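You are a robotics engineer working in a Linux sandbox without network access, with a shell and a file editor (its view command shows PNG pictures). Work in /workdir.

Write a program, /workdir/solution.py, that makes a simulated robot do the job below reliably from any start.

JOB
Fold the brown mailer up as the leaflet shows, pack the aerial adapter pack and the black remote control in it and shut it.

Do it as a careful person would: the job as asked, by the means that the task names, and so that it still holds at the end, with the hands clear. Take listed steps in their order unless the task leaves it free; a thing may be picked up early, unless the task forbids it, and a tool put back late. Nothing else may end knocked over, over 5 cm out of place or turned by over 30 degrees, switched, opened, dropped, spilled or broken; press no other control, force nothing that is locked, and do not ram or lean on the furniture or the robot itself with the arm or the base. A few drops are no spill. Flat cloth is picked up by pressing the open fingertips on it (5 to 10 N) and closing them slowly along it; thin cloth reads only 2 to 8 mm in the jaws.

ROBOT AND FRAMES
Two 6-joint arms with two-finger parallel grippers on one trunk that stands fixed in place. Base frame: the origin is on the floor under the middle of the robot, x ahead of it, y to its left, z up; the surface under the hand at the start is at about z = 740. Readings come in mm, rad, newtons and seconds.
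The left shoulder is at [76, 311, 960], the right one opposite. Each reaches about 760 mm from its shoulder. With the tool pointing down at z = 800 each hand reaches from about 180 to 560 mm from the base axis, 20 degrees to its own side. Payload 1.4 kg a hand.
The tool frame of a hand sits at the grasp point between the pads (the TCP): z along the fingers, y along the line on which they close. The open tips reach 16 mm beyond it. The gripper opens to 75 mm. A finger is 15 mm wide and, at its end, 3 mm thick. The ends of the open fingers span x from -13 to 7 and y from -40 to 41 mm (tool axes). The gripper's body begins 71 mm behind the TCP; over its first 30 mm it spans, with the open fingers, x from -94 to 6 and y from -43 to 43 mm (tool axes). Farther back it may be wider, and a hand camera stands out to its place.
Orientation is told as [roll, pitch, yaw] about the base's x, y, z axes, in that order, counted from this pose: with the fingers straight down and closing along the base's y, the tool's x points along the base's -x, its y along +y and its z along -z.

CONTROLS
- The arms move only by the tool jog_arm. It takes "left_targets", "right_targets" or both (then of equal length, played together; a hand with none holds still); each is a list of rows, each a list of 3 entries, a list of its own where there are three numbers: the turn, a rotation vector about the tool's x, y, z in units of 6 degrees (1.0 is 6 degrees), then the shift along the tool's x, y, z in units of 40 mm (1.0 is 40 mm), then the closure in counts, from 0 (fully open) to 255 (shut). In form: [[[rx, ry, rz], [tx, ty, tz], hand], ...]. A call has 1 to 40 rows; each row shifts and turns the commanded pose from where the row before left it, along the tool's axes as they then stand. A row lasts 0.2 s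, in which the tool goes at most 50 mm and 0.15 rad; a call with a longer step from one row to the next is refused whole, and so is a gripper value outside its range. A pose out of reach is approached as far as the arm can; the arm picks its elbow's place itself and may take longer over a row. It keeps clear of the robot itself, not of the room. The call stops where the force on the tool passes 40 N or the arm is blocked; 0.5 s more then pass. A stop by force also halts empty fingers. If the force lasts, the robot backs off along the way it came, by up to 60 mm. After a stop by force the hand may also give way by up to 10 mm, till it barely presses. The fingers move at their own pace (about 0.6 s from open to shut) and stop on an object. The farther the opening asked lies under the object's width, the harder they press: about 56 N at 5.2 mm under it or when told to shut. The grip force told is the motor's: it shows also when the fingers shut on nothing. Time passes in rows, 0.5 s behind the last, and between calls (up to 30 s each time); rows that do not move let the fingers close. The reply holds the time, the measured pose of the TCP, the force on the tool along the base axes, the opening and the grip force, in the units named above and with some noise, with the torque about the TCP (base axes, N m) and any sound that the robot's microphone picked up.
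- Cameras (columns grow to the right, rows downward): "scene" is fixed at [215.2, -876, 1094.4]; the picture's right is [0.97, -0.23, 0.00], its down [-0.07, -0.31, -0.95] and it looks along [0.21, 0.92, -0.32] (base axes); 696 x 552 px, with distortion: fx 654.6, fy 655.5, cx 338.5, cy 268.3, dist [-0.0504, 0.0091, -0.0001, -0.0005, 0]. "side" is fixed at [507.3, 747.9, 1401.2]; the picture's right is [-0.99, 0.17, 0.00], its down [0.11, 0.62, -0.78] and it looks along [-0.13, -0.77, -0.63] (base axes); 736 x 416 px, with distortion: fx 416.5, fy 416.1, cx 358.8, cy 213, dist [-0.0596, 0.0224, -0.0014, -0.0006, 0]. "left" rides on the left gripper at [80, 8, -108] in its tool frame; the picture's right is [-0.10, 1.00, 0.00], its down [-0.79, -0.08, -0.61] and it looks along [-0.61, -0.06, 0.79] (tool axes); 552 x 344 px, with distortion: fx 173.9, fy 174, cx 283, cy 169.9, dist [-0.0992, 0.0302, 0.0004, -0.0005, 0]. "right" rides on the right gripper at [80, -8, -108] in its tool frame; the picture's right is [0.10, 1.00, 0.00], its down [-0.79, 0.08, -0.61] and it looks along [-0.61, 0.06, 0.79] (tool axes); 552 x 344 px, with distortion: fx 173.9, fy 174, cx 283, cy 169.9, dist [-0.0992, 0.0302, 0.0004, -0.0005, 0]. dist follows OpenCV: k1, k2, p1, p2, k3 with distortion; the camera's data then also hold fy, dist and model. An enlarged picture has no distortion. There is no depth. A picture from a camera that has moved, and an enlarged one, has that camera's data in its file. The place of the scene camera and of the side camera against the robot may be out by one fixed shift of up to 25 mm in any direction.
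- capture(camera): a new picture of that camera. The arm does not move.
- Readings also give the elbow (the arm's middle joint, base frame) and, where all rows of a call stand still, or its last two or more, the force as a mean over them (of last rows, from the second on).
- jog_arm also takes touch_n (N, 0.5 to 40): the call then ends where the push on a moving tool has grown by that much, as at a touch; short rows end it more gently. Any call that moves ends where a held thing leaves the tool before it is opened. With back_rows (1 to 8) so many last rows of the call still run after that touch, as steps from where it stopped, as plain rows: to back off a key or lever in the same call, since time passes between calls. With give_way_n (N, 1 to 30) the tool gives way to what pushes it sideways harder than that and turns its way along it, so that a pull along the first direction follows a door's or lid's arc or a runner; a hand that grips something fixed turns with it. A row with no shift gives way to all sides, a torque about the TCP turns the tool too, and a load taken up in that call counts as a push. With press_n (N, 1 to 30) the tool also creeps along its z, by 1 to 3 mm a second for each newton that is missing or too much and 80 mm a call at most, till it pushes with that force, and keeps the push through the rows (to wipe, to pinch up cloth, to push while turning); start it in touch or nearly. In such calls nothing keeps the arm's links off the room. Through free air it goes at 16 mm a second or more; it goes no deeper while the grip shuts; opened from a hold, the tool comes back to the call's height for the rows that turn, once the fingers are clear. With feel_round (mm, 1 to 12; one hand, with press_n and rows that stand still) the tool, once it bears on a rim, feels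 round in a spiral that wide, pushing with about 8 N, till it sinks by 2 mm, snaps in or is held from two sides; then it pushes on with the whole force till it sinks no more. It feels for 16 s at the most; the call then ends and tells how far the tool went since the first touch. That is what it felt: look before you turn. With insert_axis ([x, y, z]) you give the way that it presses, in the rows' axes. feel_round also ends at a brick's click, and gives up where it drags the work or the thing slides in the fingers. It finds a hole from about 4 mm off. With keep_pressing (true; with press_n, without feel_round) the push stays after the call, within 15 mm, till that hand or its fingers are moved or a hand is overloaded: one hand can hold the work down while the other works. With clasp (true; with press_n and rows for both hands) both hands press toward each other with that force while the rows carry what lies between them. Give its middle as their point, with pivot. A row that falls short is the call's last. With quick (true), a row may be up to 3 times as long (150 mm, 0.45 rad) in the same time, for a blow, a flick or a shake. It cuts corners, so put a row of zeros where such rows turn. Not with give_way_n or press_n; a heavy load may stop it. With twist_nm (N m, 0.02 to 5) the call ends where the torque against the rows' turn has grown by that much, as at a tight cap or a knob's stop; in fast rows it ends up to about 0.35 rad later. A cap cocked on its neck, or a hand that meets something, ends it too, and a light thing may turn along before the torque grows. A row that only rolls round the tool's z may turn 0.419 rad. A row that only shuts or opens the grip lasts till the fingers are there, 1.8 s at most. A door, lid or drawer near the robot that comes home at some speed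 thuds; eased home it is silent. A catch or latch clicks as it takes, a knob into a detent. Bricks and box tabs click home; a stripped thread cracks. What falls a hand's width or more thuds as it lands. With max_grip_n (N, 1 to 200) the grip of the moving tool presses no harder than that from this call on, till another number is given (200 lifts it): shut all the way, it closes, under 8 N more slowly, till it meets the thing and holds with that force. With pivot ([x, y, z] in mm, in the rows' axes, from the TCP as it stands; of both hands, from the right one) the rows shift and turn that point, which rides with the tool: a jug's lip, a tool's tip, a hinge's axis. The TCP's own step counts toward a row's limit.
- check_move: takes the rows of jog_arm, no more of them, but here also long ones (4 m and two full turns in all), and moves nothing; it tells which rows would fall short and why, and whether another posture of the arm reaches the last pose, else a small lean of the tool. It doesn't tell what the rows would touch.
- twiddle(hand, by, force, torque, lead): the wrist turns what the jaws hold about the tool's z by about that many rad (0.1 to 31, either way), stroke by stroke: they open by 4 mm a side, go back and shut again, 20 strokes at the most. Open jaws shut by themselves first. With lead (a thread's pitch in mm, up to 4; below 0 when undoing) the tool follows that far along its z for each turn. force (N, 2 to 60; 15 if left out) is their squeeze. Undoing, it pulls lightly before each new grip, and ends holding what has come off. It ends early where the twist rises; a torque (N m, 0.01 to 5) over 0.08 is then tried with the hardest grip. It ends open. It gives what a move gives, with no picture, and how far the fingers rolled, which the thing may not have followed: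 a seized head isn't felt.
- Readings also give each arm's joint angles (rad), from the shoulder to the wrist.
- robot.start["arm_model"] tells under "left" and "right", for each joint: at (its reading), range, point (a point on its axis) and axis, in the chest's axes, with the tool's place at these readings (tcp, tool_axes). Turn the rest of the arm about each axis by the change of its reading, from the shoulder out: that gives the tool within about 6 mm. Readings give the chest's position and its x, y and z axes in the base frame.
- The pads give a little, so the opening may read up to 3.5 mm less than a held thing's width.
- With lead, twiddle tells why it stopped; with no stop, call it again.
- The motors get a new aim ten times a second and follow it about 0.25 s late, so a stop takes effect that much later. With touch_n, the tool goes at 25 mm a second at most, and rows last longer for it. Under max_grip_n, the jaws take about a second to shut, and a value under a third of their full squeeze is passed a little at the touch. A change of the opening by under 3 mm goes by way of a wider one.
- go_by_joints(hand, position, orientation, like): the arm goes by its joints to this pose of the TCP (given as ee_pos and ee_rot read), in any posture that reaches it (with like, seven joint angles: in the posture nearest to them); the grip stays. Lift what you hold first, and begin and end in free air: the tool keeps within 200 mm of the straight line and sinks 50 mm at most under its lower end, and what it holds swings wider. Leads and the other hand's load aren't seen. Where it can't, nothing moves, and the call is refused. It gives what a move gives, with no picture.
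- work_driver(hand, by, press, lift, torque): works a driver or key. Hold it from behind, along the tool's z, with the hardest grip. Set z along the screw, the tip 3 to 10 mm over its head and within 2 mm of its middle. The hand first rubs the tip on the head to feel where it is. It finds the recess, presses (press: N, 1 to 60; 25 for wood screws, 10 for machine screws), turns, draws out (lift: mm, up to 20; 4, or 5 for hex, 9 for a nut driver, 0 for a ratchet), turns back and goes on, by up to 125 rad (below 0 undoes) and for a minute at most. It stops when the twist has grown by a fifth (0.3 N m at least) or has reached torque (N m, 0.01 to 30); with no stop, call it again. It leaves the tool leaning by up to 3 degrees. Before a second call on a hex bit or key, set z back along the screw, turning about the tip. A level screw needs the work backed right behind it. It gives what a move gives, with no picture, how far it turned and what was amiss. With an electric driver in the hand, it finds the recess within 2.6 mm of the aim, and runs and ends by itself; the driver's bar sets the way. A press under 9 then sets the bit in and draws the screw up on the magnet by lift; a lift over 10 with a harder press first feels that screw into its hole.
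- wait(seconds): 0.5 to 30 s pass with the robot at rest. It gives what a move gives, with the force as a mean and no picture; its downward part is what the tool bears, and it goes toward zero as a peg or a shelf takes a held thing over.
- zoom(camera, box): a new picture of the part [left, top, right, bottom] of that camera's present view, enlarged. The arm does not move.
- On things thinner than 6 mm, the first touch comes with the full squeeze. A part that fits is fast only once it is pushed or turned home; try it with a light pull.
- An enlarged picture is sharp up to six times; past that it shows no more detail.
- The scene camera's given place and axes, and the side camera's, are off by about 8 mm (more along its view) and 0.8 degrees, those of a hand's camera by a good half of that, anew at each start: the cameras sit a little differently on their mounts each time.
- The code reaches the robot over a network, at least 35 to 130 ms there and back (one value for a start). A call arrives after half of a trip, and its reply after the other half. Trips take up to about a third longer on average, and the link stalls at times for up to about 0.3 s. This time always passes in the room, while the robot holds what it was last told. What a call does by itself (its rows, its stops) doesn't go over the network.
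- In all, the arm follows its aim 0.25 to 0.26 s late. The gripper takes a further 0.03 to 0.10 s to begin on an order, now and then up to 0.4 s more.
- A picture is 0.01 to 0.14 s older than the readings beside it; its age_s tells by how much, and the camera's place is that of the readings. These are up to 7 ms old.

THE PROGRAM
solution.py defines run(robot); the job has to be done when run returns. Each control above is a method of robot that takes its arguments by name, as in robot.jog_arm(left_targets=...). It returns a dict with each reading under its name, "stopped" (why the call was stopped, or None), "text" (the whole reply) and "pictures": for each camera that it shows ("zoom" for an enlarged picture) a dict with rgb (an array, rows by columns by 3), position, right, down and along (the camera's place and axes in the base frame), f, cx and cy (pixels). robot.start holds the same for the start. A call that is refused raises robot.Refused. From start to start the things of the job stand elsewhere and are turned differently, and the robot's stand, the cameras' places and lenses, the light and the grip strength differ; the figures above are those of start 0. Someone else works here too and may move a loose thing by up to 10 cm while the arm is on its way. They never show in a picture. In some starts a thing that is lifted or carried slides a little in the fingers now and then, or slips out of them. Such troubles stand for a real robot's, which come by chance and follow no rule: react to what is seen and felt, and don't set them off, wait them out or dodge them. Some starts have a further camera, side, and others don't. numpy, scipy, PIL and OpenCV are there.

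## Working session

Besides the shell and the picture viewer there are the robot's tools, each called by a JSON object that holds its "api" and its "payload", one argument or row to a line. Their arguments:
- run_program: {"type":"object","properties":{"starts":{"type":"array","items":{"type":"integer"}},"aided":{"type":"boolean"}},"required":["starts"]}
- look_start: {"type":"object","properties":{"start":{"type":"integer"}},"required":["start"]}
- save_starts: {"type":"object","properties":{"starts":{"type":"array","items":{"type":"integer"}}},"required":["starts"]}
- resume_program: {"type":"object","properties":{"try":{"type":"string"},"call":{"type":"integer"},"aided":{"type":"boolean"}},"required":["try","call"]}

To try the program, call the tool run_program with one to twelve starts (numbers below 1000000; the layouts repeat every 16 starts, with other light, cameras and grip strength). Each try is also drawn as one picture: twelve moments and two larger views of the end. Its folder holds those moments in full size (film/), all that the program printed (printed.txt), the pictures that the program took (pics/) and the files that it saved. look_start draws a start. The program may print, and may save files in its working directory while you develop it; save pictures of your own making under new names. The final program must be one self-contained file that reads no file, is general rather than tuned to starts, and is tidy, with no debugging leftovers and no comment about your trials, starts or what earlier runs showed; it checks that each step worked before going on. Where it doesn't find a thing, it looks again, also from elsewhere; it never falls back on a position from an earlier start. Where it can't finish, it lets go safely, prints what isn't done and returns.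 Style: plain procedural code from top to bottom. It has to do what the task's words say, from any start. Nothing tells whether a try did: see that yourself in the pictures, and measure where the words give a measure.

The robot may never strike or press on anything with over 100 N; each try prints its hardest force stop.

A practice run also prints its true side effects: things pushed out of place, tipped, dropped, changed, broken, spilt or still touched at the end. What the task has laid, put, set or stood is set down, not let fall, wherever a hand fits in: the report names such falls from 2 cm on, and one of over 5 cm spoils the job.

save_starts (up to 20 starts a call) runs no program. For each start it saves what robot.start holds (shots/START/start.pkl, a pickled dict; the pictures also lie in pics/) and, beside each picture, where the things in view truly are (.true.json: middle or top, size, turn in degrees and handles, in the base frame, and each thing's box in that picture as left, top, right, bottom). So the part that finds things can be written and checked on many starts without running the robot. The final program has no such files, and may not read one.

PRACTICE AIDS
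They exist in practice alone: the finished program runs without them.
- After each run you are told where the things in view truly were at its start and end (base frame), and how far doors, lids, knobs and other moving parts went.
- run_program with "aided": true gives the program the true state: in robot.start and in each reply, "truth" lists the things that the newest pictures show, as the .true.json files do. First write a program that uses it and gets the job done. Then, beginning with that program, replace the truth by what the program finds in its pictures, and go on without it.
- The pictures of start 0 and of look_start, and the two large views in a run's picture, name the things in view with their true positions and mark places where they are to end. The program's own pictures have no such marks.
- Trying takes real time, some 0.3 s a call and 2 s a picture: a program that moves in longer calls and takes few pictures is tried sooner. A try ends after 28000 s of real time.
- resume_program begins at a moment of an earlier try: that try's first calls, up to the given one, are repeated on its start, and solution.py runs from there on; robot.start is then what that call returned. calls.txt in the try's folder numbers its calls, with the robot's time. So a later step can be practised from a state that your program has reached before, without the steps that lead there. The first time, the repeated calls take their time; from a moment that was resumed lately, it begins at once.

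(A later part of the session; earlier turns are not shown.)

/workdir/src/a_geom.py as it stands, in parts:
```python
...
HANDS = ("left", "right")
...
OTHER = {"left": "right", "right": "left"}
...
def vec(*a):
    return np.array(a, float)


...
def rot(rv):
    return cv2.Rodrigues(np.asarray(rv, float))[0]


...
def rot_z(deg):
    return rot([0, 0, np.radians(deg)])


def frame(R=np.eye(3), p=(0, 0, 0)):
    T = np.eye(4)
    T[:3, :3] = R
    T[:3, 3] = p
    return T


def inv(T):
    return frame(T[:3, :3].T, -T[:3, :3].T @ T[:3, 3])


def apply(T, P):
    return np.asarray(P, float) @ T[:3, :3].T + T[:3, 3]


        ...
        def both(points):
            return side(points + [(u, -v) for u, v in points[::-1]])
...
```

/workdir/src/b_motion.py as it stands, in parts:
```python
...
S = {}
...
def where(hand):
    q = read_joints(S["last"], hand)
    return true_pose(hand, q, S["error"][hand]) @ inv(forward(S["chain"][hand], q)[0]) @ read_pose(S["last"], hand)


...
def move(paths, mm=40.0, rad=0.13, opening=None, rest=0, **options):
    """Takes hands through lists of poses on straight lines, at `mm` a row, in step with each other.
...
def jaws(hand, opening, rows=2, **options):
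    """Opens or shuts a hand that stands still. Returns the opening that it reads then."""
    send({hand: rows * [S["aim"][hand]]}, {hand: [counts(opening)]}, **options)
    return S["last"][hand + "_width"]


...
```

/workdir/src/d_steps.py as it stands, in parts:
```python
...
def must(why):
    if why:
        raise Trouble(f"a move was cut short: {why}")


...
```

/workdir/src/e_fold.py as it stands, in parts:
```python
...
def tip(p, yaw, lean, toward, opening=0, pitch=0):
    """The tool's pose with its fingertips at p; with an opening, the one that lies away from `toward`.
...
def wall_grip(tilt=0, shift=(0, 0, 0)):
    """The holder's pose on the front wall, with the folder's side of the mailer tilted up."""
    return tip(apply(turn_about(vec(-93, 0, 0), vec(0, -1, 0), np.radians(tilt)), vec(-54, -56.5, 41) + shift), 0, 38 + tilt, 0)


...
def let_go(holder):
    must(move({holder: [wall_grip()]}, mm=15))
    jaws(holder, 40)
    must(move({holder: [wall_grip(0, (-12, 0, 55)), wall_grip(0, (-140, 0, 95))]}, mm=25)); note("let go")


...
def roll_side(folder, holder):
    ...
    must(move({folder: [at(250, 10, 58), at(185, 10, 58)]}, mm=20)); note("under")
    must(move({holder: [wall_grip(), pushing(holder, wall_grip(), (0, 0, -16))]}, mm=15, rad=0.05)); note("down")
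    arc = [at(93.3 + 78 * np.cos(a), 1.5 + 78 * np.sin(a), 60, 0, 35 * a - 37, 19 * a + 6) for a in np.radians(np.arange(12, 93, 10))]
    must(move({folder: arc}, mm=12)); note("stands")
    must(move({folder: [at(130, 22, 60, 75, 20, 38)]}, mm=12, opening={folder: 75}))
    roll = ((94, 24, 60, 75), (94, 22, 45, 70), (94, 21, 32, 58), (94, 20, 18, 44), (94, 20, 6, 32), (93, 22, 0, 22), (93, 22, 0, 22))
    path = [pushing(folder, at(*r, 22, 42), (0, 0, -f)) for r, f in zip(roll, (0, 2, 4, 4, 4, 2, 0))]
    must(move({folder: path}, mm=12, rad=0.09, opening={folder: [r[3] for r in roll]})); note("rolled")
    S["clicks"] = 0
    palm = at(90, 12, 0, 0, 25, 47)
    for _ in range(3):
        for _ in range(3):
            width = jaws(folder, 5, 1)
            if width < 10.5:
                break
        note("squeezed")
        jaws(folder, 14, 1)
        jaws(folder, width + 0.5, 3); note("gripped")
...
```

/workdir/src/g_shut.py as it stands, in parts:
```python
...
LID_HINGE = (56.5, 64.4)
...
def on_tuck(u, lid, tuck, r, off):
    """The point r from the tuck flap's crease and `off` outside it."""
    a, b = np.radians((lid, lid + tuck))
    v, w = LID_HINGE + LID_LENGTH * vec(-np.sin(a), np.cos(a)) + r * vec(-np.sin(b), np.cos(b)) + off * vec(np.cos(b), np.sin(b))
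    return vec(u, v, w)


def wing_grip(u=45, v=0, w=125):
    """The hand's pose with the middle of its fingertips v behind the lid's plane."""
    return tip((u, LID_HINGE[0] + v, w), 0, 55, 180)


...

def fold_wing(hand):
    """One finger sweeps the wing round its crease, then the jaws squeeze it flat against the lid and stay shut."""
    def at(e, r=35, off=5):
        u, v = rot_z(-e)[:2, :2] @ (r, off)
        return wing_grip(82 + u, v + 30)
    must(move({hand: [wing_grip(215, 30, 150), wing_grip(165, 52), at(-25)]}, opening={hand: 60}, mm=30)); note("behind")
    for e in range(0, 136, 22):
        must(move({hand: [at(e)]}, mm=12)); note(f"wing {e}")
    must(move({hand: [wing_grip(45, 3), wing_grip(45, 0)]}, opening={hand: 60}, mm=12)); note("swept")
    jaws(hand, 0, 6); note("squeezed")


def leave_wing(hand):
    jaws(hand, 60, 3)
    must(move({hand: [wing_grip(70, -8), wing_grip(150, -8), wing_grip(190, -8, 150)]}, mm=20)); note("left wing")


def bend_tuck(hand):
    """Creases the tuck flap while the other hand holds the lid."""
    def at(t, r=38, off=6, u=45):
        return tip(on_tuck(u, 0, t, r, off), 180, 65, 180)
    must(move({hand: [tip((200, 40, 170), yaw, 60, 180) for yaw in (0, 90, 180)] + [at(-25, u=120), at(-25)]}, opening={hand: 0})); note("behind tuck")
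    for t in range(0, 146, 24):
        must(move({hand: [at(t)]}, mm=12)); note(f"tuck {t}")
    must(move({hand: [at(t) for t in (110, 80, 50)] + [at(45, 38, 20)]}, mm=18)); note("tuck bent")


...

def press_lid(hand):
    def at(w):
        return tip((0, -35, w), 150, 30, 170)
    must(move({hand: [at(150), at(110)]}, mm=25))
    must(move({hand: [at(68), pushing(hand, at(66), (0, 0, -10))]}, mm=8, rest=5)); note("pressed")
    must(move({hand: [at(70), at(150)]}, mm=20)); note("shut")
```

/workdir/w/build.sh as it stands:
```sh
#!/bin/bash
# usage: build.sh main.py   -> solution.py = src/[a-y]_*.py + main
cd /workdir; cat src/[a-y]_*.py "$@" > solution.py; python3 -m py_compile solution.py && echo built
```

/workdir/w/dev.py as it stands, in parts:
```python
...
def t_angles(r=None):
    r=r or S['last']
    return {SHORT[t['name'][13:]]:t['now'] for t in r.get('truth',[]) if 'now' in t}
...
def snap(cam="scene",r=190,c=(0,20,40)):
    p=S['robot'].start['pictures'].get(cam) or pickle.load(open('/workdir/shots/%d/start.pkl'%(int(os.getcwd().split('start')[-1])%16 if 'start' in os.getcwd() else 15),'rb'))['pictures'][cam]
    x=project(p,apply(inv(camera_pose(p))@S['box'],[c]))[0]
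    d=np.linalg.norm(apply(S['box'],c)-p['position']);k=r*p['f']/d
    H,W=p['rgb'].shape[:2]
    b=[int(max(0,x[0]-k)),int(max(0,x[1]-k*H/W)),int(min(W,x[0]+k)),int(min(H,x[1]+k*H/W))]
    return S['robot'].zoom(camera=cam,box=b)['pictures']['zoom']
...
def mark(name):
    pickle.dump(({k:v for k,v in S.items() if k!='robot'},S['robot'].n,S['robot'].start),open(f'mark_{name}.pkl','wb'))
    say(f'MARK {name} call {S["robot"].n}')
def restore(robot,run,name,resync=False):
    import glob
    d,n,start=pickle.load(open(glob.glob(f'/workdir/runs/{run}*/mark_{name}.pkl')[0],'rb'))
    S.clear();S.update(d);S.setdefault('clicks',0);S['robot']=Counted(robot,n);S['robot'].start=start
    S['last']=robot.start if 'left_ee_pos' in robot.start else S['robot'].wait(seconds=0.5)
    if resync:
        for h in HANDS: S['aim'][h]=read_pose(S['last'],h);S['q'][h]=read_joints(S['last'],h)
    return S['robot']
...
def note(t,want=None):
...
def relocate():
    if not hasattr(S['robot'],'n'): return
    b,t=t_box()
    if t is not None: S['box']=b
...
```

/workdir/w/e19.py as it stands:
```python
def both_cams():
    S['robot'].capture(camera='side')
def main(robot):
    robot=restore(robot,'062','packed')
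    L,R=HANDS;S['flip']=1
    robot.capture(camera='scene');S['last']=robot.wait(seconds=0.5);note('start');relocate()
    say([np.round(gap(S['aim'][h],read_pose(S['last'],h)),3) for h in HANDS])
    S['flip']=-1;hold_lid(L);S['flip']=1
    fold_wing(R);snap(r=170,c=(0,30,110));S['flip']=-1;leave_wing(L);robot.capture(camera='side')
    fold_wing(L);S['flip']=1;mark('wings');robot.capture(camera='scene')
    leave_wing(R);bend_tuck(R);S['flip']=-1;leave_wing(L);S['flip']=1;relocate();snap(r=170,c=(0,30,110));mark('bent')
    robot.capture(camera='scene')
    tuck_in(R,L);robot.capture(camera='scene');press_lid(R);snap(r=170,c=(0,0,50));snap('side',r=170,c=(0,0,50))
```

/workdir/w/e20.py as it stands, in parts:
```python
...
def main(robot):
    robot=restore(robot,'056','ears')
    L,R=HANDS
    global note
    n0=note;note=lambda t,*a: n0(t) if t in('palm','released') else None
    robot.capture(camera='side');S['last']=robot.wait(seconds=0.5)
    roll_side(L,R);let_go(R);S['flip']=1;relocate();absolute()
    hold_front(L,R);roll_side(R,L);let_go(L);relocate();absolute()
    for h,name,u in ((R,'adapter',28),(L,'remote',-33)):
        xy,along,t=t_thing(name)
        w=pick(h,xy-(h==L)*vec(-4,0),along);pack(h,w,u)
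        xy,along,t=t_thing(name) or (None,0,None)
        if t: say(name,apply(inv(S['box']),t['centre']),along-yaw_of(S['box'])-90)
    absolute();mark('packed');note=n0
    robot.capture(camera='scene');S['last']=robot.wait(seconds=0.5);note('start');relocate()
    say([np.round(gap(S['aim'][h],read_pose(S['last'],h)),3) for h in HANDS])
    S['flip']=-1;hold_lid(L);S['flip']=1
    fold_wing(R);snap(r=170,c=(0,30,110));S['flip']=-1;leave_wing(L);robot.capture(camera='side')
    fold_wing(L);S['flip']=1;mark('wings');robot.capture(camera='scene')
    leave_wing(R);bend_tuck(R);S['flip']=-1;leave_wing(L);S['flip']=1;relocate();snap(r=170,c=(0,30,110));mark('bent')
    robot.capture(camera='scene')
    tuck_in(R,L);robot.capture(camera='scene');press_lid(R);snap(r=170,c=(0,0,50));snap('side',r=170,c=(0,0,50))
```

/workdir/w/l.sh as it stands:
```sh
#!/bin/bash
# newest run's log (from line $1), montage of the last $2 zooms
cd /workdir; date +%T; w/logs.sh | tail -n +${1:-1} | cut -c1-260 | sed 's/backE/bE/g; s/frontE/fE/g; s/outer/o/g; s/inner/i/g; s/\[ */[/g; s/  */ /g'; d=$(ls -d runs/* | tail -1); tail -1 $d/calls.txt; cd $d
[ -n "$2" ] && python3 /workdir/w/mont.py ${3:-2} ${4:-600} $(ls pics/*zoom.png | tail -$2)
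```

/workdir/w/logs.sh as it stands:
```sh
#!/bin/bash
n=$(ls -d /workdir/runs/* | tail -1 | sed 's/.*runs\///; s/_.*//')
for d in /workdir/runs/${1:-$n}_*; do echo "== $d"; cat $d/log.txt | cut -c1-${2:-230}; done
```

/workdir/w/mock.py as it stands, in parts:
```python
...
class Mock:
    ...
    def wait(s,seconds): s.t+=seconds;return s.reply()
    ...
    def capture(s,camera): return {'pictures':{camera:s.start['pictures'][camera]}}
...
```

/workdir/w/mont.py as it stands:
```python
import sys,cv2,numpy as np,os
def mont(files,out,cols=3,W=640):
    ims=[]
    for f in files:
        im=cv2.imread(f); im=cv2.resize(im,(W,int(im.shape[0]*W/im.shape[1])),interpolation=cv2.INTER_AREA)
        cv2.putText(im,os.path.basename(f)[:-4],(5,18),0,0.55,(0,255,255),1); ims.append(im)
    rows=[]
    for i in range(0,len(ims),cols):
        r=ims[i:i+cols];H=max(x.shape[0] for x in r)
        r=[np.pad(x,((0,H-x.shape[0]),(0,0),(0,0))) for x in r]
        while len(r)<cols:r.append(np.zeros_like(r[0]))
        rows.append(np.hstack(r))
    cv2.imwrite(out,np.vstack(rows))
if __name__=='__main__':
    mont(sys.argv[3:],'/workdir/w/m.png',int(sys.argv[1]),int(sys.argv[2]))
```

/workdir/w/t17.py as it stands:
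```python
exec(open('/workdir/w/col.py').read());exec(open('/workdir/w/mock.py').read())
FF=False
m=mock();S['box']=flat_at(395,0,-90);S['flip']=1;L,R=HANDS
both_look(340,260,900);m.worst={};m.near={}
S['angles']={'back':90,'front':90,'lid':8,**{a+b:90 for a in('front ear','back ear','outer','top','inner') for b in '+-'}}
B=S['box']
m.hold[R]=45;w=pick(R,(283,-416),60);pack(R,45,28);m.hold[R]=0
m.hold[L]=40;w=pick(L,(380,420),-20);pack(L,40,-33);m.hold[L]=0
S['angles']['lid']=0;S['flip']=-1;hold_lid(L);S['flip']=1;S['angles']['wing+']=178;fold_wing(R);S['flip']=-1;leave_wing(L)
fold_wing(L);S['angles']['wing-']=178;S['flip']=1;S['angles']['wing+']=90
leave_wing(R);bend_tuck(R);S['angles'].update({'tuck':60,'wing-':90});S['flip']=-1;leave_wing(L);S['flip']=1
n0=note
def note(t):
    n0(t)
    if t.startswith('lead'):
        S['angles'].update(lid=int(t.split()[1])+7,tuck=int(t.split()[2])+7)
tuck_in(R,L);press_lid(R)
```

View /workdir/w/m.png

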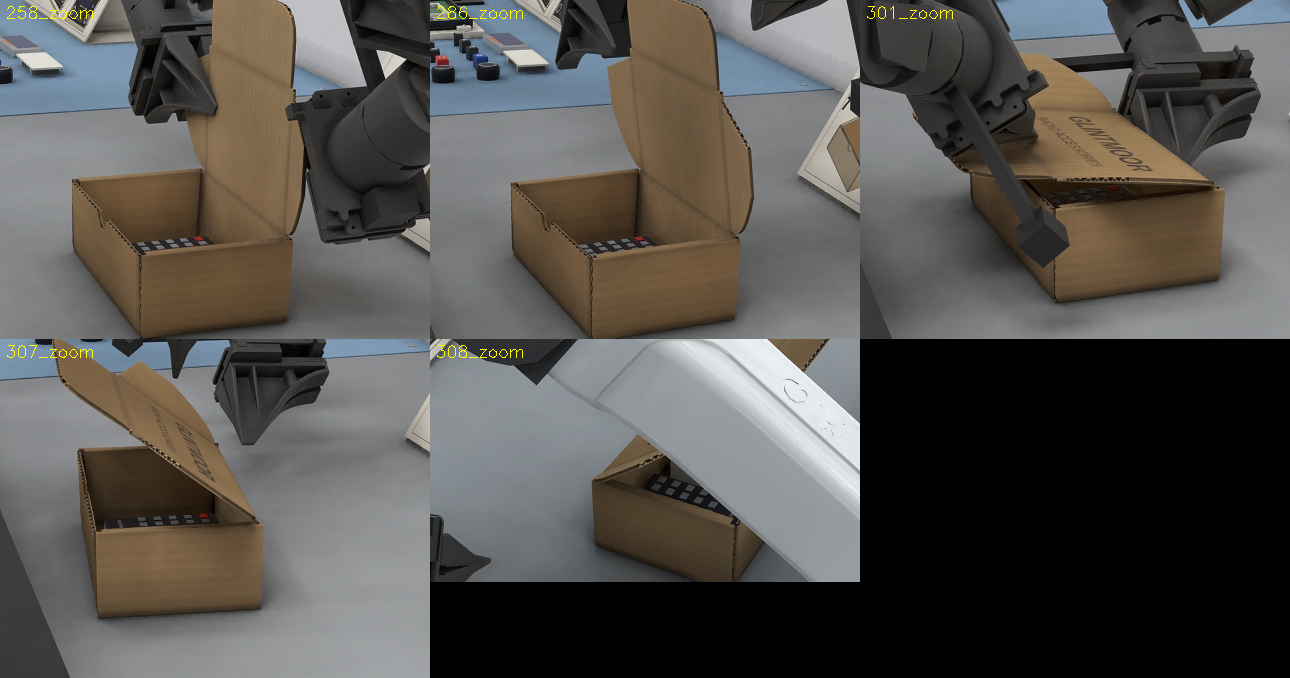

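```bash
cd /workdir && python3 - <<'E'
p='/workdir/src/g_shut.py';s=open(p).read()
a=s.index('def fold_wing');b=s.index('def leave_wing')
s=s[:a]+'''def fold_wing(hand):
    """Turns the wing in by a pinch, then squeezes it flat against the lid and keeps hold of both."""
    def turned(a, back=0):
        u, v = rot_z(-a)[:2, 0] * 26
        return tip((82 + u, LID_HINGE[0] + v, 122), 180 - a, 48, 180 - a) @ frame(p=(0, 0, -back))
    must(move({hand: [tip((200, 20, 170), 120, 45, 180), turned(0, 70), turned(0)]}, opening={hand: 55}, mm=25))
    jaws(hand, 0, 4); note("wing pinched")
    must(move({hand: [turned(a) for a in range(0, 126, 25)]}, rest=2)); note("wing turned")
    must(move({hand: [turned(a) for a in (100, 75)]}))
    jaws(hand, 40)
    must(move({hand: [turned(75, 70), tip((190, 0, 170), 90, 45, 170), tip((190, 40, 150), 20, 50, 180), wing_grip(150, 5)]}, opening={hand: [40, 40, 70, 70]}, mm=30)); note("wing free")
    must(move({hand: [wing_grip(82, 3)]}, mm=12)); note("half")
    must(move({hand: [wing_grip(35, 3)]}, mm=12)); note("swept")
    jaws(hand, 0, 6)
    must(move({hand: [wing_grip(45)]}, mm=12)); note("squeezed")


'''+s[b:]
open(p,'w').write(s)
p='/workdir/w/e19.py';s=open(p).read()
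s=s.replace("'062'","'064'").replace("""    leave_wing(R);bend_tuck""","""    if t_angles().get('wing-',170)<140: return
    leave_wing(R);bend_tuck""").replace("""    robot.capture(camera='scene')
    tuck_in""","""    robot.capture(camera='scene');S['last']=robot.wait(seconds=0.5);note('ready')
    if t_angles().get('tuck',60)<35: return
    tuck_in""")
open(p,'w').write(s)
E
python3 w/t17.py | grep -v "tuck [0-9]\|lead" | tail -n +7 | head -16; w/build.sh w/dev.py w/e19.py;  sed -n '197,202p' runs/064_start15/calls.txt
```

```text
   lid held t=45 jl6=11 l.body/wing-=9 l.fin/lid=1 l.fin/wing-=-1 l.tip/lid=-1 l.tip/wing-=-1
   wing turned t=57 r.body/tuck=14 r.fin/tuck=4
   wing free t=65 r.body/tuck=17 r.fin/tuck=7
   swept t=68 jr6=6
   squeezed t=71 jr6=6 r.fin/lid=-1 r.fin/wing+=0 r.tip/lid=-1 r.tip/wing+=-1
   left wing t=74 jl6=11 l.body/wing-=9
   wing pinched t=82 l.fin/wing-=0 l.tip/wing-=-1
   wing turned t=87 l.body/tuck=14 l.fin/tuck=2 l.fin/wing-=0 l.tip/wing-=-1
   wing free t=96 l.body/tuck=17 l.fin/tuck=4
   swept t=99 jl6=6 l.arm/wing-=10 l.body/wing-=2
   squeezed t=102 jl6=6 l.arm/wing-=10 l.body/wing-=2 l.fin/lid=0 l.fin/wing-=-1 l.tip/lid=-1 l.tip/wing-=0
   left wing t=105 jr6=8 r.fin/wing+=0 r.tip/wing+=0
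   tuck bent t=121 r.fin/tuck=8 r.fin/wing+=7 r.tip/wing+=9
   left wing t=125 jl6=8 l.fin/wing-=0 l.tip/wing-=-1
   backed t=131 -maxx=-565 l.body/lid=8 l.body/outer-=7 l.cam/wing-=17 l.fin/back=2 l.fin/lid=4 l.tip/back=0
   led t=145 -maxx=-565 r.tip/front=3
built
197 440.2 s jog_arm
198 440.2 s capture
199 441.0 s go_by_joints
200 441.8 s go_by_joints
201 441.9 s capture
202 442.9 s wait
```

{"api": "resume_program", "payload": {
  "try": "064_start15",
  "call": 200,
  "aided": true
}}

```text
start 15: the program ran to its end; ended at 440 s after 3 calls; force stops 0; side effects: none; picture: runs/065_start15/film.png
truly, at the start (base frame, mm): brown mailer middle [297.0, -20.0, 741.0], turned -88.0 degrees; aerial adapter pack middle [283.0, -416.0, 750.0], turned 65.0 degrees; brown mailer inside top [301.0, -20.0, 743.0], turned -88.0 degrees; black remote control middle [354.0, 287.0, 749.0], turned -84.0 degrees; brown mailer right inner wall middle [306.0, -214.0, 741.0], turned to 0.0 degrees (shut 90.0, open 0.0); brown mailer right wall top middle [304.0, -179.0, 741.0], turned to 0.0 degrees (shut 90.0, open 0.0); brown mailer right outer wall middle [303.0, -145.0, 741.0], turned to -0.0 degrees (shut 90.0, open 0.0); brown mailer left outer wall middle [292.0, 105.0, 741.0], turned to -0.0 degrees (shut 90.0, open 0.0); brown mailer left wall top middle [290.0, 140.0, 741.0], turned to 0.0 degrees (shut 90.0, open 0.0); brown mailer right back ear middle [389.0, -131.0, 741.0], turned to 0.0 degrees (shut 90.0, open 0.0); brown mailer left back ear middle [379.0, 99.0, 741.0], turned to 0.0 degrees (shut 90.0, open 0.0); brown mailer left inner wall middle [289.0, 174.0, 741.0], turned to 0.0 degrees (shut 90.0, open 0.0); brown mailer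 right front ear middle [216.0, -138.0, 741.0], turned to -0.0 degrees (shut 90.0, open 0.0); brown mailer left front ear middle [206.0, 91.0, 741.0], turned to -0.0 degrees (shut 90.0, open 0.0); brown mailer back wall middle [385.0, -16.0, 741.0], turned to -0.0 degrees (shut 90.0, open 0.0); brown mailer left lid wing middle [467.0, 93.0, 741.0], turned to 0.0 degrees (shut 90.0, open 0.0)
truly, at the end (base frame, mm): brown mailer middle [476.0, 125.0, 788.0], turned -85.0 degrees; aerial adapter pack middle [407.0, -36.0, 750.0], turned 2.0 degrees; brown mailer inside top [480.0, 126.0, 786.0], turned -85.0 degrees; black remote control middle [402.0, 25.0, 749.0], turned -90.0 degrees; brown mailer front wall middle [471.0, 125.0, 852.0], turned to 91.0 degrees (shut 90.0, open 0.0); brown mailer left front ear middle [476.0, 216.0, 830.0], turned to 89.5 degrees (shut 90.0, open 0.0); brown mailer left inner wall middle [496.0, 214.0, 806.0], turned to 98.8 degrees (shut 90.0, open 0.0); brown mailer left outer wall middle [494.0, 221.0, 805.0], turned to 89.6 degrees (shut 90.0, open 0.0); brown mailer left wall top middle [521.0, 220.0, 823.0], turned to 80.4 degrees (shut 90.0, open 0.0); brown mailer left back ear middle [513.0, 219.0, 777.0], turned to 89.5 degrees (shut 90.0, open 0.0); brown mailer right inner wall middle [496.0, -68.0, 791.0], turned to 0.6 degrees (shut 90.0, open 0.0); brown mailer right front ear middle [492.0, 38.0, 831.0], turned to 92.9 degrees (shut 90.0, open 0.0); brown mailer back wall middle [535.0, 130.0, 757.0], turned to 86.0 degrees (shut 90.0, open 0.0); brown mailer right wall top middle [492.0, -34.0, 790.0], turned to 0.5 degrees (shut 90.0, open 0.0); brown mailer right outer wall middle [488.0, 1.0, 790.0], turned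 to 1.2 degrees (shut 90.0, open 0.0); brown mailer right back ear middle [529.0, 41.0, 778.0], turned to 91.9 degrees (shut 90.0, open 0.0)
truly, parts that move: brown mailer right inner wall turns from 90 (shut) to 0 (open) degrees: 0 at the start, 0 to 0.9 on the way, 0.6 at the end; brown mailer right wall top turns from 90 (shut) to 0 (open) degrees: 0 at the start, 0 to 1 on the way, 0.5 at the end; brown mailer right outer wall turns from 90 (shut) to 0 (open) degrees: -0 at the start, -0 to 6.9 on the way, 1.2 at the end; brown mailer left outer wall turns from 90 (shut) to 0 (open) degrees: -0 at the start, -0 to 90.4 on the way, 89.6 at the end; brown mailer left wall top turns from 90 (shut) to 0 (open) degrees: 0 at the start, 0 to 81.1 on the way, 80.4 at the end; brown mailer right back ear turns from 90 (shut) to 0 (open) degrees: 0 at the start, 0 to 92.5 on the way, 91.9 at the end; brown mailer left back ear turns from 90 (shut) to 0 (open) degrees: 0 at the start, 0 to 91.5 on the way, 89.5 at the end; brown mailer left inner wall turns from 90 (shut) to 0 (open) degrees: 0 at the start, 0 to 111.3 on the way, 98.8 at the end
```

```bash
cd /workdir && w/l.sh 1 5 3 430
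```

```text
02:08:43
== /workdir/runs/065_start15
start t=439 L[-183 -49 98]F[0 -1 0]w48g0 R[178 -54 99]F[0 0 0]w53g0 off-133,75,4,z47,t57 back=86 bE+=92 bE-=90 front=91 fE+=93 fE-=90 i-=99 o-=90 top-=80
[array([1.3, 0. ]), array([0.5, 0. ])]
~~^^^
 File "solution.py", line 1074, in hold_lid
 must(move({hand: [wing_grip(215, -10, 160), wing_grip(160, -8), wing_grip(57, -6)]}, opening={hand: 60}, mm=25))
 ~~~~^^^^^^^^^^^^^^^^^^^^^^^^^^^^^^^^^^^^^^^^^^^^^^^^^^^^^^^^^^^^^^^^^^^^^^^^^^^^^^^^^^^^^^^^^^^^^^^^^^^^^^
 File "solution.py", line 319, in move
 return send({hand: aims_for(hand, poses[hand] + rest * poses[hand][-1:]) for hand in paths}, grips, **options)
 ~~~~~~~~^^^^^^^^^^^^^^^^^^^^^^^^^^^^^^^^^^^^^^^^^^^^^
 File "solution.py", line 240, in aims_for
 raise Trouble(f"the {hand} hand does not reach {np.round(T[:3, 3])}")
<run_path>.Trouble: the left hand does not reach [493. 346. 906.]

fail t=439 off0,0,-0,z47,t57 
MARK end call 172
203 439.6 s zoom
```

View /workdir/w/m.png

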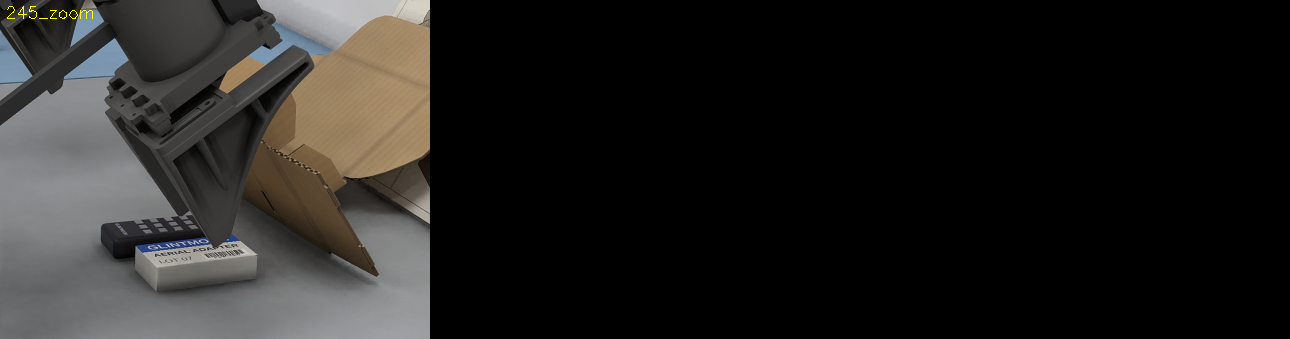

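```bash
cd /workdir && python3 - <<'E'
p='/workdir/src/e_fold.py';s=open(p).read()
s=s.replace('''    S["clicks"] = 0
''','''    must(move({holder: [wall_grip()]}, mm=15))
    S["clicks"] = 0
''')
open(p,'w').write(s)
s=open('/workdir/w/e20.py').read();t=open('/workdir/w/e19.py').read()
k="    robot.capture(camera='scene');S['last']=robot.wait(seconds=0.5);note('start')"
open('/workdir/w/e20.py','w').write(s[:s.index(k)]+t[t.index(k):])
E
w/build.sh w/dev.py w/e20.py
```

```text
built
```

{"api": "resume_program", "payload": {
  "try": "056_start15",
  "call": 124,
  "aided": true
}}

```text
start 15: the program ran to its end; ended at 534 s after 122 calls; force stops 0; side effects: kit box flap is still touched; picture: runs/066_start15/film.png
truly, at the start (base frame, mm): brown mailer middle [297.0, -20.0, 741.0], turned -88.0 degrees; aerial adapter pack middle [283.0, -416.0, 750.0], turned 65.0 degrees; brown mailer inside top [301.0, -20.0, 743.0], turned -88.0 degrees; black remote control middle [354.0, 287.0, 749.0], turned -84.0 degrees; brown mailer right inner wall middle [306.0, -214.0, 741.0], turned to 0.0 degrees (shut 90.0, open 0.0); brown mailer right wall top middle [304.0, -179.0, 741.0], turned to 0.0 degrees (shut 90.0, open 0.0); brown mailer right outer wall middle [303.0, -145.0, 741.0], turned to -0.0 degrees (shut 90.0, open 0.0); brown mailer left outer wall middle [292.0, 105.0, 741.0], turned to -0.0 degrees (shut 90.0, open 0.0); brown mailer left wall top middle [290.0, 140.0, 741.0], turned to 0.0 degrees (shut 90.0, open 0.0); brown mailer right back ear middle [389.0, -131.0, 741.0], turned to 0.0 degrees (shut 90.0, open 0.0); brown mailer left back ear middle [379.0, 99.0, 741.0], turned to 0.0 degrees (shut 90.0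, open 0.0); brown mailer left inner wall middle [289.0, 174.0, 741.0], turned to 0.0 degrees (shut 90.0, open 0.0); brown mailer right front ear middle [216.0, -138.0, 741.0], turned to -0.0 degrees (shut 90.0, open 0.0); brown mailer left front ear middle [206.0, 91.0, 741.0], turned to -0.0 degrees (shut 90.0, open 0.0); brown mailer back wall middle [385.0, -16.0, 741.0], turned to -0.0 degrees (shut 90.0, open 0.0); brown mailer left lid wing middle [467.0, 93.0, 741.0], turned to 0.0 degrees (shut 90.0, open 0.0)
truly, at the end (base frame, mm): brown mailer middle [403.0, -8.0, 741.0], turned -92.0 degrees; aerial adapter pack middle [409.0, -40.0, 753.0], turned 1.0 degrees; brown mailer inside top [407.0, -8.0, 743.0], turned -92.0 degrees; black remote control middle [408.0, 25.0, 752.0], turned -94.0 degrees; brown mailer tuck flap middle [455.0, -9.0, 942.0], turned to 1.5 degrees (shut 90.0, open 0.0); brown mailer right lid wing middle [434.0, -92.0, 858.0], turned to 87.0 degrees (shut 90.0, open 0.0); brown mailer lid middle [460.0, -9.0, 859.0], turned to 6.0 degrees (shut 90.0, open 0.0); brown mailer left lid wing middle [439.0, 68.0, 858.0], turned to 103.5 degrees (shut 90.0, open 0.0); brown mailer left wall top middle [406.0, 82.0, 805.0], turned to 88.7 degrees (shut 90.0, open 0.0); brown mailer right wall top middle [401.0, -98.0, 805.0], turned to 89.2 degrees (shut 90.0, open 0.0); brown mailer left back ear middle [439.0, 81.0, 773.0], turned to 89.5 degrees (shut 90.0, open 0.0); brown mailer left outer wall middle [406.0, 86.0, 773.0], turned to 89.5 degrees (shut 90.0, open 0.0); brown mailer left inner wall middle [406.0, 79.0, 774.0], turned to 90.7 degrees (shut 90.0, open 0.0); brown mailer left front ear middle [374.0, 83.0, 772.0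], turned to 89.5 degrees (shut 90.0, open 0.0); brown mailer right back ear middle [434.0, -99.0, 773.0], turned to 89.5 degrees (shut 90.0, open 0.0); brown mailer right inner wall middle [401.0, -94.0, 774.0], turned to 90.2 degrees (shut 90.0, open 0.0)
truly, parts that move: brown mailer right inner wall turns from 90 (shut) to 0 (open) degrees: 0 at the start, 0 to 110 on the way, 90.2 at the end; brown mailer right wall top turns from 90 (shut) to 0 (open) degrees: 0 at the start, 0 to 90.2 on the way, 89.2 at the end; brown mailer right outer wall turns from 90 (shut) to 0 (open) degrees: -0 at the start, -0 to 90.3 on the way, 89.5 at the end; brown mailer left outer wall turns from 90 (shut) to 0 (open) degrees: -0 at the start, -0 to 90.4 on the way, 89.5 at the end; brown mailer left wall top turns from 90 (shut) to 0 (open) degrees: 0 at the start, 0 to 90.1 on the way, 88.7 at the end; brown mailer right back ear turns from 90 (shut) to 0 (open) degrees: 0 at the start, 0 to 92.5 on the way, 89.5 at the end; brown mailer left back ear turns from 90 (shut) to 0 (open) degrees: 0 at the start, 0 to 91.5 on the way, 89.5 at the end; brown mailer left inner wall turns from 90 (shut) to 0 (open) degrees: 0 at the start, 0 to 111.3 on the way, 90.7 at the end
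```

```bash
cd /workdir && w/l.sh 1 5 3 430
```

```text
02:20:37
== /workdir/runs/066_start15
palm t=321 [heard: click, click] L[-91 20 8]F[1 0 29]w10g1 R[54 -50 43]F[1 1 0]w3g56 off4,10,-1,z1,t0 back=84 bE+=92 bE-=90 front=88 fE+=93 fE-=90 i-=90 o-=90 top-=90
palm t=385 L[-54 -53 42]F[0 1 0]w2g56 R[94 20 7]F[-1 0 30]w9g2 off-2,7,1,z1,t0 back=87 bE+=90 fE+=90 i+=90 o+=90 top+=90
released t=417 L[-194 -62 135]F[0 1 -1]w39g0 R[178 -53 99]F[-1 2 -1]w53g0 off0,0,0,z0,t0 
adapter [29.1 4.5 13. ] 1.0
released t=437 L[-182 -48 99]F[1 0 0]w48g0 off0,0,0,z0,t0 
remote [-33. 2.6 12. ] -2.0
MARK packed call 169
start t=440 off0,0,0,z0,t0 
[array([0.2, 0. ]), array([0.5, 0. ])]
lid held t=448 L[-59 52 125]F[0 -1 0]w2g56 off-0,-7,0,z1,t0 lid=3
wing pinched t=455 R[108 54 124]F[0 -1 -1]w2g56 off-0,-7,0,z1,t1 
wing turned t=460 L[-60 55 125]F[0 0 0]w2g56 R[65 35 125]F[0 -1 1]w2g56 off-1,-5,1,z2,t2 wing+=124
wing free t=469 R[152 61 126]F[0 -2 1]w70g0 off-1,-3,0,z1,t0 wing+=64
half t=471 R[83 59 121]F[2 0 0]w70g0 off-1,-3,0,z1,t0 wing+=89
swept t=472 R[36 57 122]F[1 -2 0]w70g0 off-1,-3,0,z1,t0 wing+=143
squeezed t=475 R[38 53 122]F[-2 -1 0]w8g56 off-0,-3,0,z1,t0 wing+=172
left wing t=480 L[-189 48 152]F[1 -3 0]w60g0 R[43 56 122]F[0 0 0]w8g56 off5,-0,-1,z1,t0 
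wing pinched t=488 L[-109 60 123]F[1 0 0]w2g56 off5,1,-1,z1,t0 
wing turned t=493 L[-57 35 125]F[1 0 1]w2g56 off4,1,-2,z1,t0 wing-=124
wing free t=502 L[-154 64 127]F[-1 3 -1]w70g0 off5,3,-3,z1,t0 wing-=64
half t=504 L[-84 59 121]F[0 1 0]w70g0 off5,3,-3,z1,t0 wing-=83
swept t=506 L[-37 57 122]F[-1 0 0]w70g0 off5,3,-3,z1,t0 wing-=129
squeezed t=509 L[-39 54 123]F[2 2 0]w7g56 R[40 53 123]F[-1 1 0]w8g56 off2,-4,0,z1,t0 wing-=172
MARK wings call 198
left wing t=513 L[-44 57 122]F[0 1 0]w8g56 R[190 49 153]F[0 -2 -1]w60g0 off-2,2,2,z0,t0 wing+=87
behind tuck t=520 R[44 77 203]F[0 -2 0]w0g43 off-2,2,3,z0,t0 
tuck 0 t=521 R[46 67 210]F[0 3 0]w0g43 off-2,1,2,z1,t0 tuck=2
tuck 24 t=522 L[-43 54 123]F[0 0 0]w8g56 R[48 57 211]F[1 3 0]w0g42 off-1,-1,1,z1,t0 lid=5 tuck=5
tuck 48 t=523 R[49 50 210]F[0 6 0]w0g43 off-1,-3,0,z0,t0 tuck=8
tuck 72 t=524 L[-43 52 122]F[-1 -1 1]w8g57 R[48 48 209]F[1 4 3]w0g43 off-1,-3,0,z0,t0 tuck=11
tuck 96 t=525 R[48 48 203]F[2 5 5]w0g43 off-2,-3,0,z0,t0 
tuck 120 t=526 R[48 50 185]F[2 3 5]w0g43 off-2,-3,0,z0,t0 lid=7
tuck 144 t=527 R[48 55 168]F[1 2 4]w0g43 off-3,-3,0,z0,t0 
tuck bent t=529 L[-41 47 123]F[-1 -2 -1]w8g56 R[49 49 213]F[0 -1 -1]w0g43 off2,-10,0,z2,t1 lid=5 tuck=2
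left wing t=533 L[-188 46 148]F[1 -1 -1]w60g0 off1,-6,-3,z0,t0 wing-=104
MARK bent call 213
ready t=534 off0,0,-0,z0,t0 
MARK end call 215
246 534.4 s wait
```

View /workdir/w/m.png

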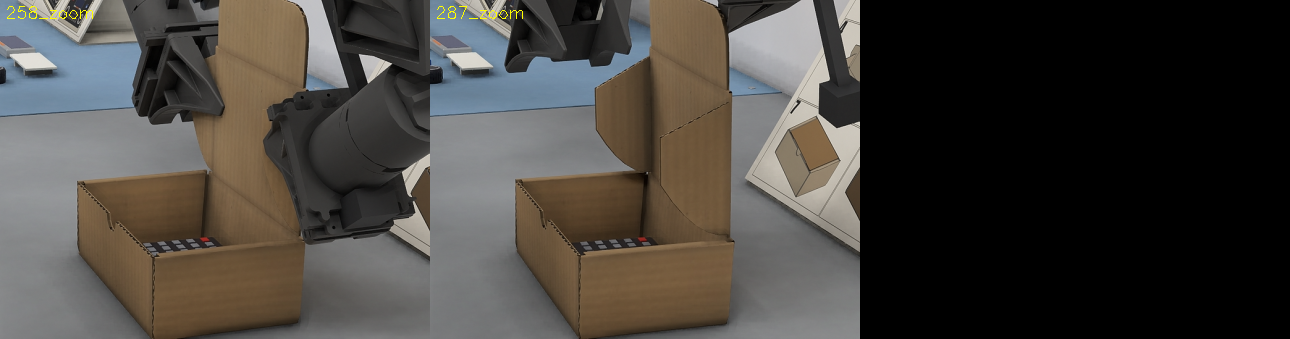

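```bash
cd /workdir && python3 - <<'E'
p='/workdir/src/g_shut.py';s=open(p).read()
a=s.index('def bend_tuck');b=s.index('def press_lid')
s=s[:a]+'''def lead_tuck(hand, at, stages, lead):
    """Takes a fingertip on the tuck flap through these angles of lid and flap. The soft arm trails its aim, so
    the aim leads by what the readings show, at first by `lead` mm."""
    ahead = vec(0, -lead, 0)
    for lid, tuck in stages:
        T, R = at(lid, tuck), S["box"][:3, :3] @ rot((np.radians(lid + tuck), 0, 0))
        must(move({hand: [frame(p=R @ ahead) @ T]}, mm=12)); note(f"lead {lid} {tuck} {ahead.round()}")
        ahead += 0.8 * R.T @ (apply(T, (0, 0, 16)) - apply(where(hand), (0, 0, 16)))
        ahead *= min(1, 40 / np.linalg.norm(ahead))


def bend_tuck(hand):
    """Creases the tuck flap while the other hand holds the lid."""
    def at(lid, tuck, off=5, u=40):
        return tip(on_tuck(u, lid, tuck, 38, off), 180, 65, 180)
    over = [tip((200, 40, 170), yaw, 60, 180) for yaw in (0, 90, 180)]
    must(move({hand: over + [at(0, 0, 25, 120), at(0, 0, 25)]}, opening={hand: 0})); note("behind tuck")
    lead_tuck(hand, at, [(0, t) for t in (5, 20, 35, 55, 75, 95, 110, 118)], 15)
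    must(move({hand: [at(0, t) for t in (110, 90, 70, 50)] + [at(0, 50, 25)]}, mm=15)); note("tuck bent")


def tuck_in(folder, holder):
    """A fingertip leads the tuck flap behind the front wall while the other hand backs the mailer."""
    def at(lid, tuck, off=4):
        lean, toward = np.interp(lid + tuck, (70, 170), (48, 63)), np.interp(lid + tuck, (70, 170), (180, 142))
        return tip(on_tuck(0, lid, tuck, 32, off), 175, lean, toward)
    S["flip"] *= -1
    back = [tip(p, 90, lean, 186) for p, lean in (((190, 80, 110), 45), ((140, 88, 40), 55), ((0, 88, 40), 64), ((0, 62, 40), 64))]
    S["flip"] *= -1
    must(move({holder: back[:3]}, opening={holder: 0}, mm=30))
    must(move({holder: back[3:], folder: [at(0, 60, 25)]}, mm=12)); note("backed")
    lead_tuck(folder, at, ((0, 65), (9, 72), (18, 80), (27, 88), (36, 98), (45, 108), (53, 116), (60, 120), (66, 120), (72, 116), (77, 110)), 2)
    snap(r=150, c=(0, 0, 70))
    must(move({folder: [at(75, 105), at(75, 105, 25), tip((0, -85, 150), 180, 50, 160)]}, mm=15)); note("led")
    must(move({holder: back[2::-1]}, mm=25))


'''+s[b:]
open(p,'w').write(s)
E
cat > w/e21.py <<'E'
def main(robot):
    robot=restore(robot,'066','wings')
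    L,R=HANDS;S['flip']=1
    robot.capture(camera='scene');S['last']=robot.wait(seconds=0.5);note('start')
    if t_angles().get('wing-',170)<140 or t_angles().get('outer+',90)<80: return
    leave_wing(R);bend_tuck(R);S['flip']=-1;leave_wing(L);S['flip']=1;relocate();snap(r=170,c=(0,30,110));mark('bent')
    robot.capture(camera='scene');S['last']=robot.wait(seconds=0.5);note('ready')
    if t_angles().get('tuck',60)<35: return
    tuck_in(R,L);robot.capture(camera='scene');press_lid(R);snap(r=170,c=(0,0,50));snap('side',r=170,c=(0,0,50))
E
python3 w/t17.py | grep -v "^   wing" | tail -n 26 | cut -c1-150| grep "jr\|jl\|body\|cam\|minx\|j5"; w/build.sh w/dev.py w/e21.py;  sed -n '227,231p' runs/066_start15/calls.txt
```

```text
   swept t=68 jr6=6
   squeezed t=71 jr6=6 r.fin/lid=-1 r.fin/wing+=0 r.tip/lid=-1 r.tip/wing+=-1
   left wing t=74 jl6=11 l.body/wing-=9
   swept t=99 jl6=6 l.arm/wing-=10 l.body/wing-=2
   squeezed t=102 jl6=6 l.arm/wing-=10 l.body/wing-=2 l.fin/lid=0 l.fin/wing-=-1 l.tip/lid=-1 l.tip/wing-=0
   left wing t=105 jr6=8 r.fin/wing+=0 r.tip/wing+=0
   left wing t=125 jl6=8 l.fin/wing-=0 l.tip/wing-=-1
   backed t=131 -maxx=-565 l.body/back=5 l.body/lid=6 l.body/outer-=5 l.cam/wing-=17 l.fin/back=0 l.fin/lid=2 l.tip/back=0
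   pressed t=153 -maxx=-565 l.body/outer-=17 r.tip/lid=-1 r.tip/tuck=8
built
227 505.6 s jog_arm
228 508.0 s jog_arm
229 508.8 s jog_arm
230 508.9 s capture
231 510.4 s jog_arm
```

{"api": "resume_program", "payload": {
  "try": "066_start15",
  "call": 229,
  "aided": true
}}

```text
start 15: the program ran to its end; ended at 538 s after 19 calls; force stops 1, the hardest at 44 N; side effects: kit box flap is still touched; picture: runs/067_start15/film.png
truly, at the start (base frame, mm): brown mailer middle [297.0, -20.0, 741.0], turned -88.0 degrees; aerial adapter pack middle [283.0, -416.0, 750.0], turned 65.0 degrees; brown mailer inside top [301.0, -20.0, 743.0], turned -88.0 degrees; black remote control middle [354.0, 287.0, 749.0], turned -84.0 degrees; brown mailer right inner wall middle [306.0, -214.0, 741.0], turned to 0.0 degrees (shut 90.0, open 0.0); brown mailer right wall top middle [304.0, -179.0, 741.0], turned to 0.0 degrees (shut 90.0, open 0.0); brown mailer right outer wall middle [303.0, -145.0, 741.0], turned to -0.0 degrees (shut 90.0, open 0.0); brown mailer left outer wall middle [292.0, 105.0, 741.0], turned to -0.0 degrees (shut 90.0, open 0.0); brown mailer left wall top middle [290.0, 140.0, 741.0], turned to 0.0 degrees (shut 90.0, open 0.0); brown mailer right back ear middle [389.0, -131.0, 741.0], turned to 0.0 degrees (shut 90.0, open 0.0); brown mailer left back ear middle [379.0, 99.0, 741.0], turned to 0.0 degrees (shut 90.0, open 0.0); brown mailer left inner wall middle [289.0, 174.0, 741.0], turned to 0.0 degrees (shut 90.0, open 0.0); brown mailer right front ear middle [216.0, -138.0, 741.0], turned to -0.0 degrees (shut 90.0, open 0.0); brown mailer left front ear middle [206.0, 91.0, 741.0], turned to -0.0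 degrees (shut 90.0, open 0.0); brown mailer back wall middle [385.0, -16.0, 741.0], turned to -0.0 degrees (shut 90.0, open 0.0); brown mailer left lid wing middle [467.0, 93.0, 741.0], turned to 0.0 degrees (shut 90.0, open 0.0)
truly, at the end (base frame, mm): brown mailer middle [406.0, 5.0, 741.0], turned -96.0 degrees; aerial adapter pack middle [401.0, -31.0, 753.0], turned -2.0 degrees; brown mailer inside top [410.0, 5.0, 743.0], turned -96.0 degrees; black remote control middle [403.0, 32.0, 752.0], turned -95.0 degrees; brown mailer tuck flap middle [461.0, 0.0, 942.0], turned to 4.7 degrees (shut 90.0, open 0.0); brown mailer right lid wing middle [436.0, -75.0, 859.0], turned to 103.4 degrees (shut 90.0, open 0.0); brown mailer lid middle [466.0, -1.0, 859.0], turned to 7.9 degrees (shut 90.0, open 0.0); brown mailer left lid wing middle [452.0, 77.0, 858.0], turned to 103.5 degrees (shut 90.0, open 0.0); brown mailer left wall top middle [416.0, 95.0, 805.0], turned to 79.5 degrees (shut 90.0, open 0.0); brown mailer left back ear middle [450.0, 91.0, 774.0], turned to 89.5 degrees (shut 90.0, open 0.0); brown mailer left outer wall middle [416.0, 98.0, 773.0], turned to 89.6 degrees (shut 90.0, open 0.0); brown mailer left inner wall middle [415.0, 91.0, 775.0], turned to 99.7 degrees (shut 90.0, open 0.0); brown mailer right wall top middle [397.0, -84.0, 805.0], turned to 88.2 degrees (shut 90.0, open 0.0); brown mailer left front ear middle [384.0, 98.0, 772.0], turned to 89.5 degrees (shut 90.0, open 0.0); brown mailer right back ear middle [431.0, -88.0, 774.0], turned to 89.5 degrees (shut 90.0, open 0.0); brown mailer right inner wall middle [397.0, -81.0, 774.0], turned to 91.1 degrees (shut 90.0, open 0.0)
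truly, parts that move: brown mailer right inner wall turns from 90 (shut) to 0 (open) degrees: 0 at the start, 0 to 111.1 on the way, 91.1 at the end; brown mailer right wall top turns from 90 (shut) to 0 (open) degrees: 0 at the start, 0 to 90.9 on the way, 88.2 at the end; brown mailer right outer wall turns from 90 (shut) to 0 (open) degrees: -0 at the start, -0 to 90.4 on the way, 89.5 at the end; brown mailer left outer wall turns from 90 (shut) to 0 (open) degrees: -0 at the start, -0 to 90.5 on the way, 89.6 at the end; brown mailer left wall top turns from 90 (shut) to 0 (open) degrees: 0 at the start, 0 to 80.4 on the way, 79.5 at the end; brown mailer right back ear turns from 90 (shut) to 0 (open) degrees: 0 at the start, 0 to 92.5 on the way, 89.5 at the end; brown mailer left back ear turns from 90 (shut) to 0 (open) degrees: 0 at the start, 0 to 91.5 on the way, 89.5 at the end; brown mailer left inner wall turns from 90 (shut) to 0 (open) degrees: 0 at the start, 0 to 112.3 on the way, 99.7 at the end
```

```bash
cd /workdir && w/l.sh 1 4 2 500
```

```text
02:33:02
== /workdir/runs/067_start15
start t=512 L[-38 52 121]F[3 1 0]w9g56 R[39 52 123]F[-1 0 0]w7g56 off-5,-8,0,z1,t0 back=84 bE+=90 bE-=90 i+=91 i-=100 lid=6 o+=90 top+=88 top-=80 wing+=172 wing-=172
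left wing t=516 L[-44 56 120]F[0 1 0]w9g56 R[190 49 152]F[0 0 0]w60g0 off-11,-4,2,z1,t0 front=90 fE-=90 o-=90 wing+=104
behind tuck t=523 R[40 82 209]F[1 2 0]w0g43 off-10,-4,2,z1,t0 
lead 0 5 [0. -15. 0.] t=524 L[-43 53 121]F[0 -1 0]w9g56 R[42 55 211]F[-1 4 0]w0g43 off-10,-6,1,z1,t0 tuck=6
lead 0 20 [-1. -13. 1.] t=525 R[42 52 211]F[1 4 1]w0g43 off-10,-7,0,z1,t0 lid=7
lead 0 35 [-3. -15. 2.] t=526 R[42 48 210]F[2 3 1]w0g43 off-10,-8,0,z1,t0 tuck=9
lead 0 55 [-5. -22. 5.] t=527 L[-43 50 120]F[-1 -1 0]w9g56 R[42 43 209]F[3 4 3]w0g42 off-11,-9,-1,z0,t0 tuck=13
lead 0 75 [-6. -35. 11.] t=528 R[38 43 196]F[3 5 6]w0g43 off-12,-9,-1,z0,t0 lid=9 tuck=15
lead 0 95 [-4. -34. 20.] t=529 R[38 46 179]F[4 5 6]w0g43 off-12,-8,-1,z0,t0 
lead 0 110 [-2. -26. 31.] t=530 R[39 47 176]F[2 5 8]w0g43 off-12,-8,-1,z0,t0 tuck=17
lead 0 118 [-0. -17. 36.] t=531 off-12,-8,-1,z0,t0 
tuck bent t=533 L[-41 46 122]F[1 -1 -1]w9g56 R[42 48 216]F[-1 -1 -1]w0g43 off-6,-13,0,z3,t1 lid=6 tuck=6
left wing t=537 L[-189 46 148]F[0 -1 0]w60g0 off-12,-3,-7,z0,t0 lid=8 wing-=104
MARK bent call 215
ready t=538 off0,0,0,z0,t0 
MARK end call 217
248 538.4 s wait
```

View /workdir/w/m.png

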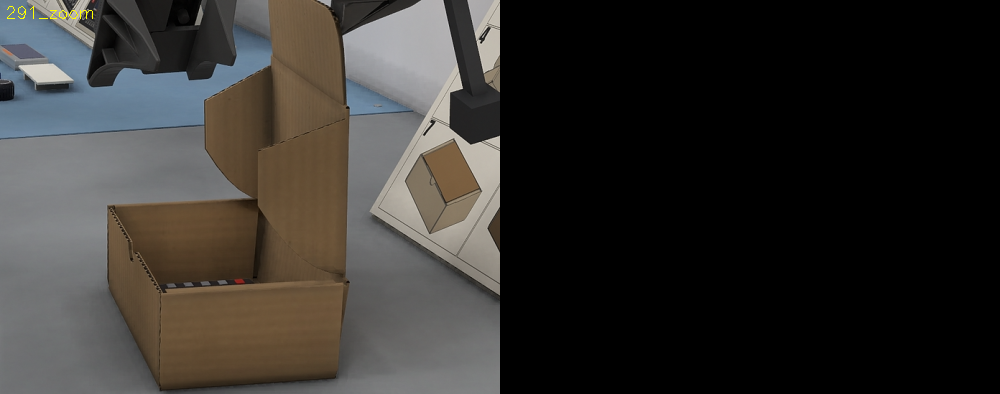

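```bash
cd /workdir && python3 - <<'E'
p='/workdir/src/g_shut.py';s=open(p).read()
a=s.index('    for lid, tuck in stages:');b=s.index('def tuck_in')
s=s[:a]+'''    for lid, tuck in stages:
        for _ in range(4):
            T, R = at(lid, tuck), S["box"][:3, :3] @ rot((np.radians(lid + tuck), 0, 0))
            must(move({hand: [frame(p=R @ ahead) @ T]}, mm=12))
            short = R.T @ (apply(T, (0, 0, 16)) - apply(where(hand), (0, 0, 16)))
            ahead += 0.8 * short
            ahead *= min(1, 75 / np.linalg.norm(ahead))
            if np.linalg.norm(short) < 7:
                break
        note(f"lead {lid} {tuck} {ahead.round()} {_}")


def bend_tuck(hand):
    """Creases the tuck flap while the other hand holds the lid."""
    def at(lid, tuck, off=5, u=35):
        given = apply(inv(S["box"]) @ where(OTHER[hand]), (40, 0, -10))[1] + 2 - LID_HINGE[0]
        return tip(on_tuck(u, lid, tuck, 42, off) + (0, given, 0), 180, 65, 180)
    over = [tip((200, 40, 170), yaw, 60, 180) for yaw in (0, 90, 180)]
    must(move({hand: over + [at(0, 0, 25, 120), at(0, 0, 25)]}, opening={hand: 0})); note("behind tuck")
    lead_tuck(hand, at, [(0, t) for t in (10, 25, 45, 65, 85, 102, 115)], 22)
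    must(move({hand: [at(0, t) for t in (105, 85, 65, 50)] + [at(0, 50, 25)]}, mm=15)); note("tuck bent")


'''+s[b:]
open(p,'w').write(s)
E
w/build.sh w/dev.py w/e21.py
```

```text
built
```

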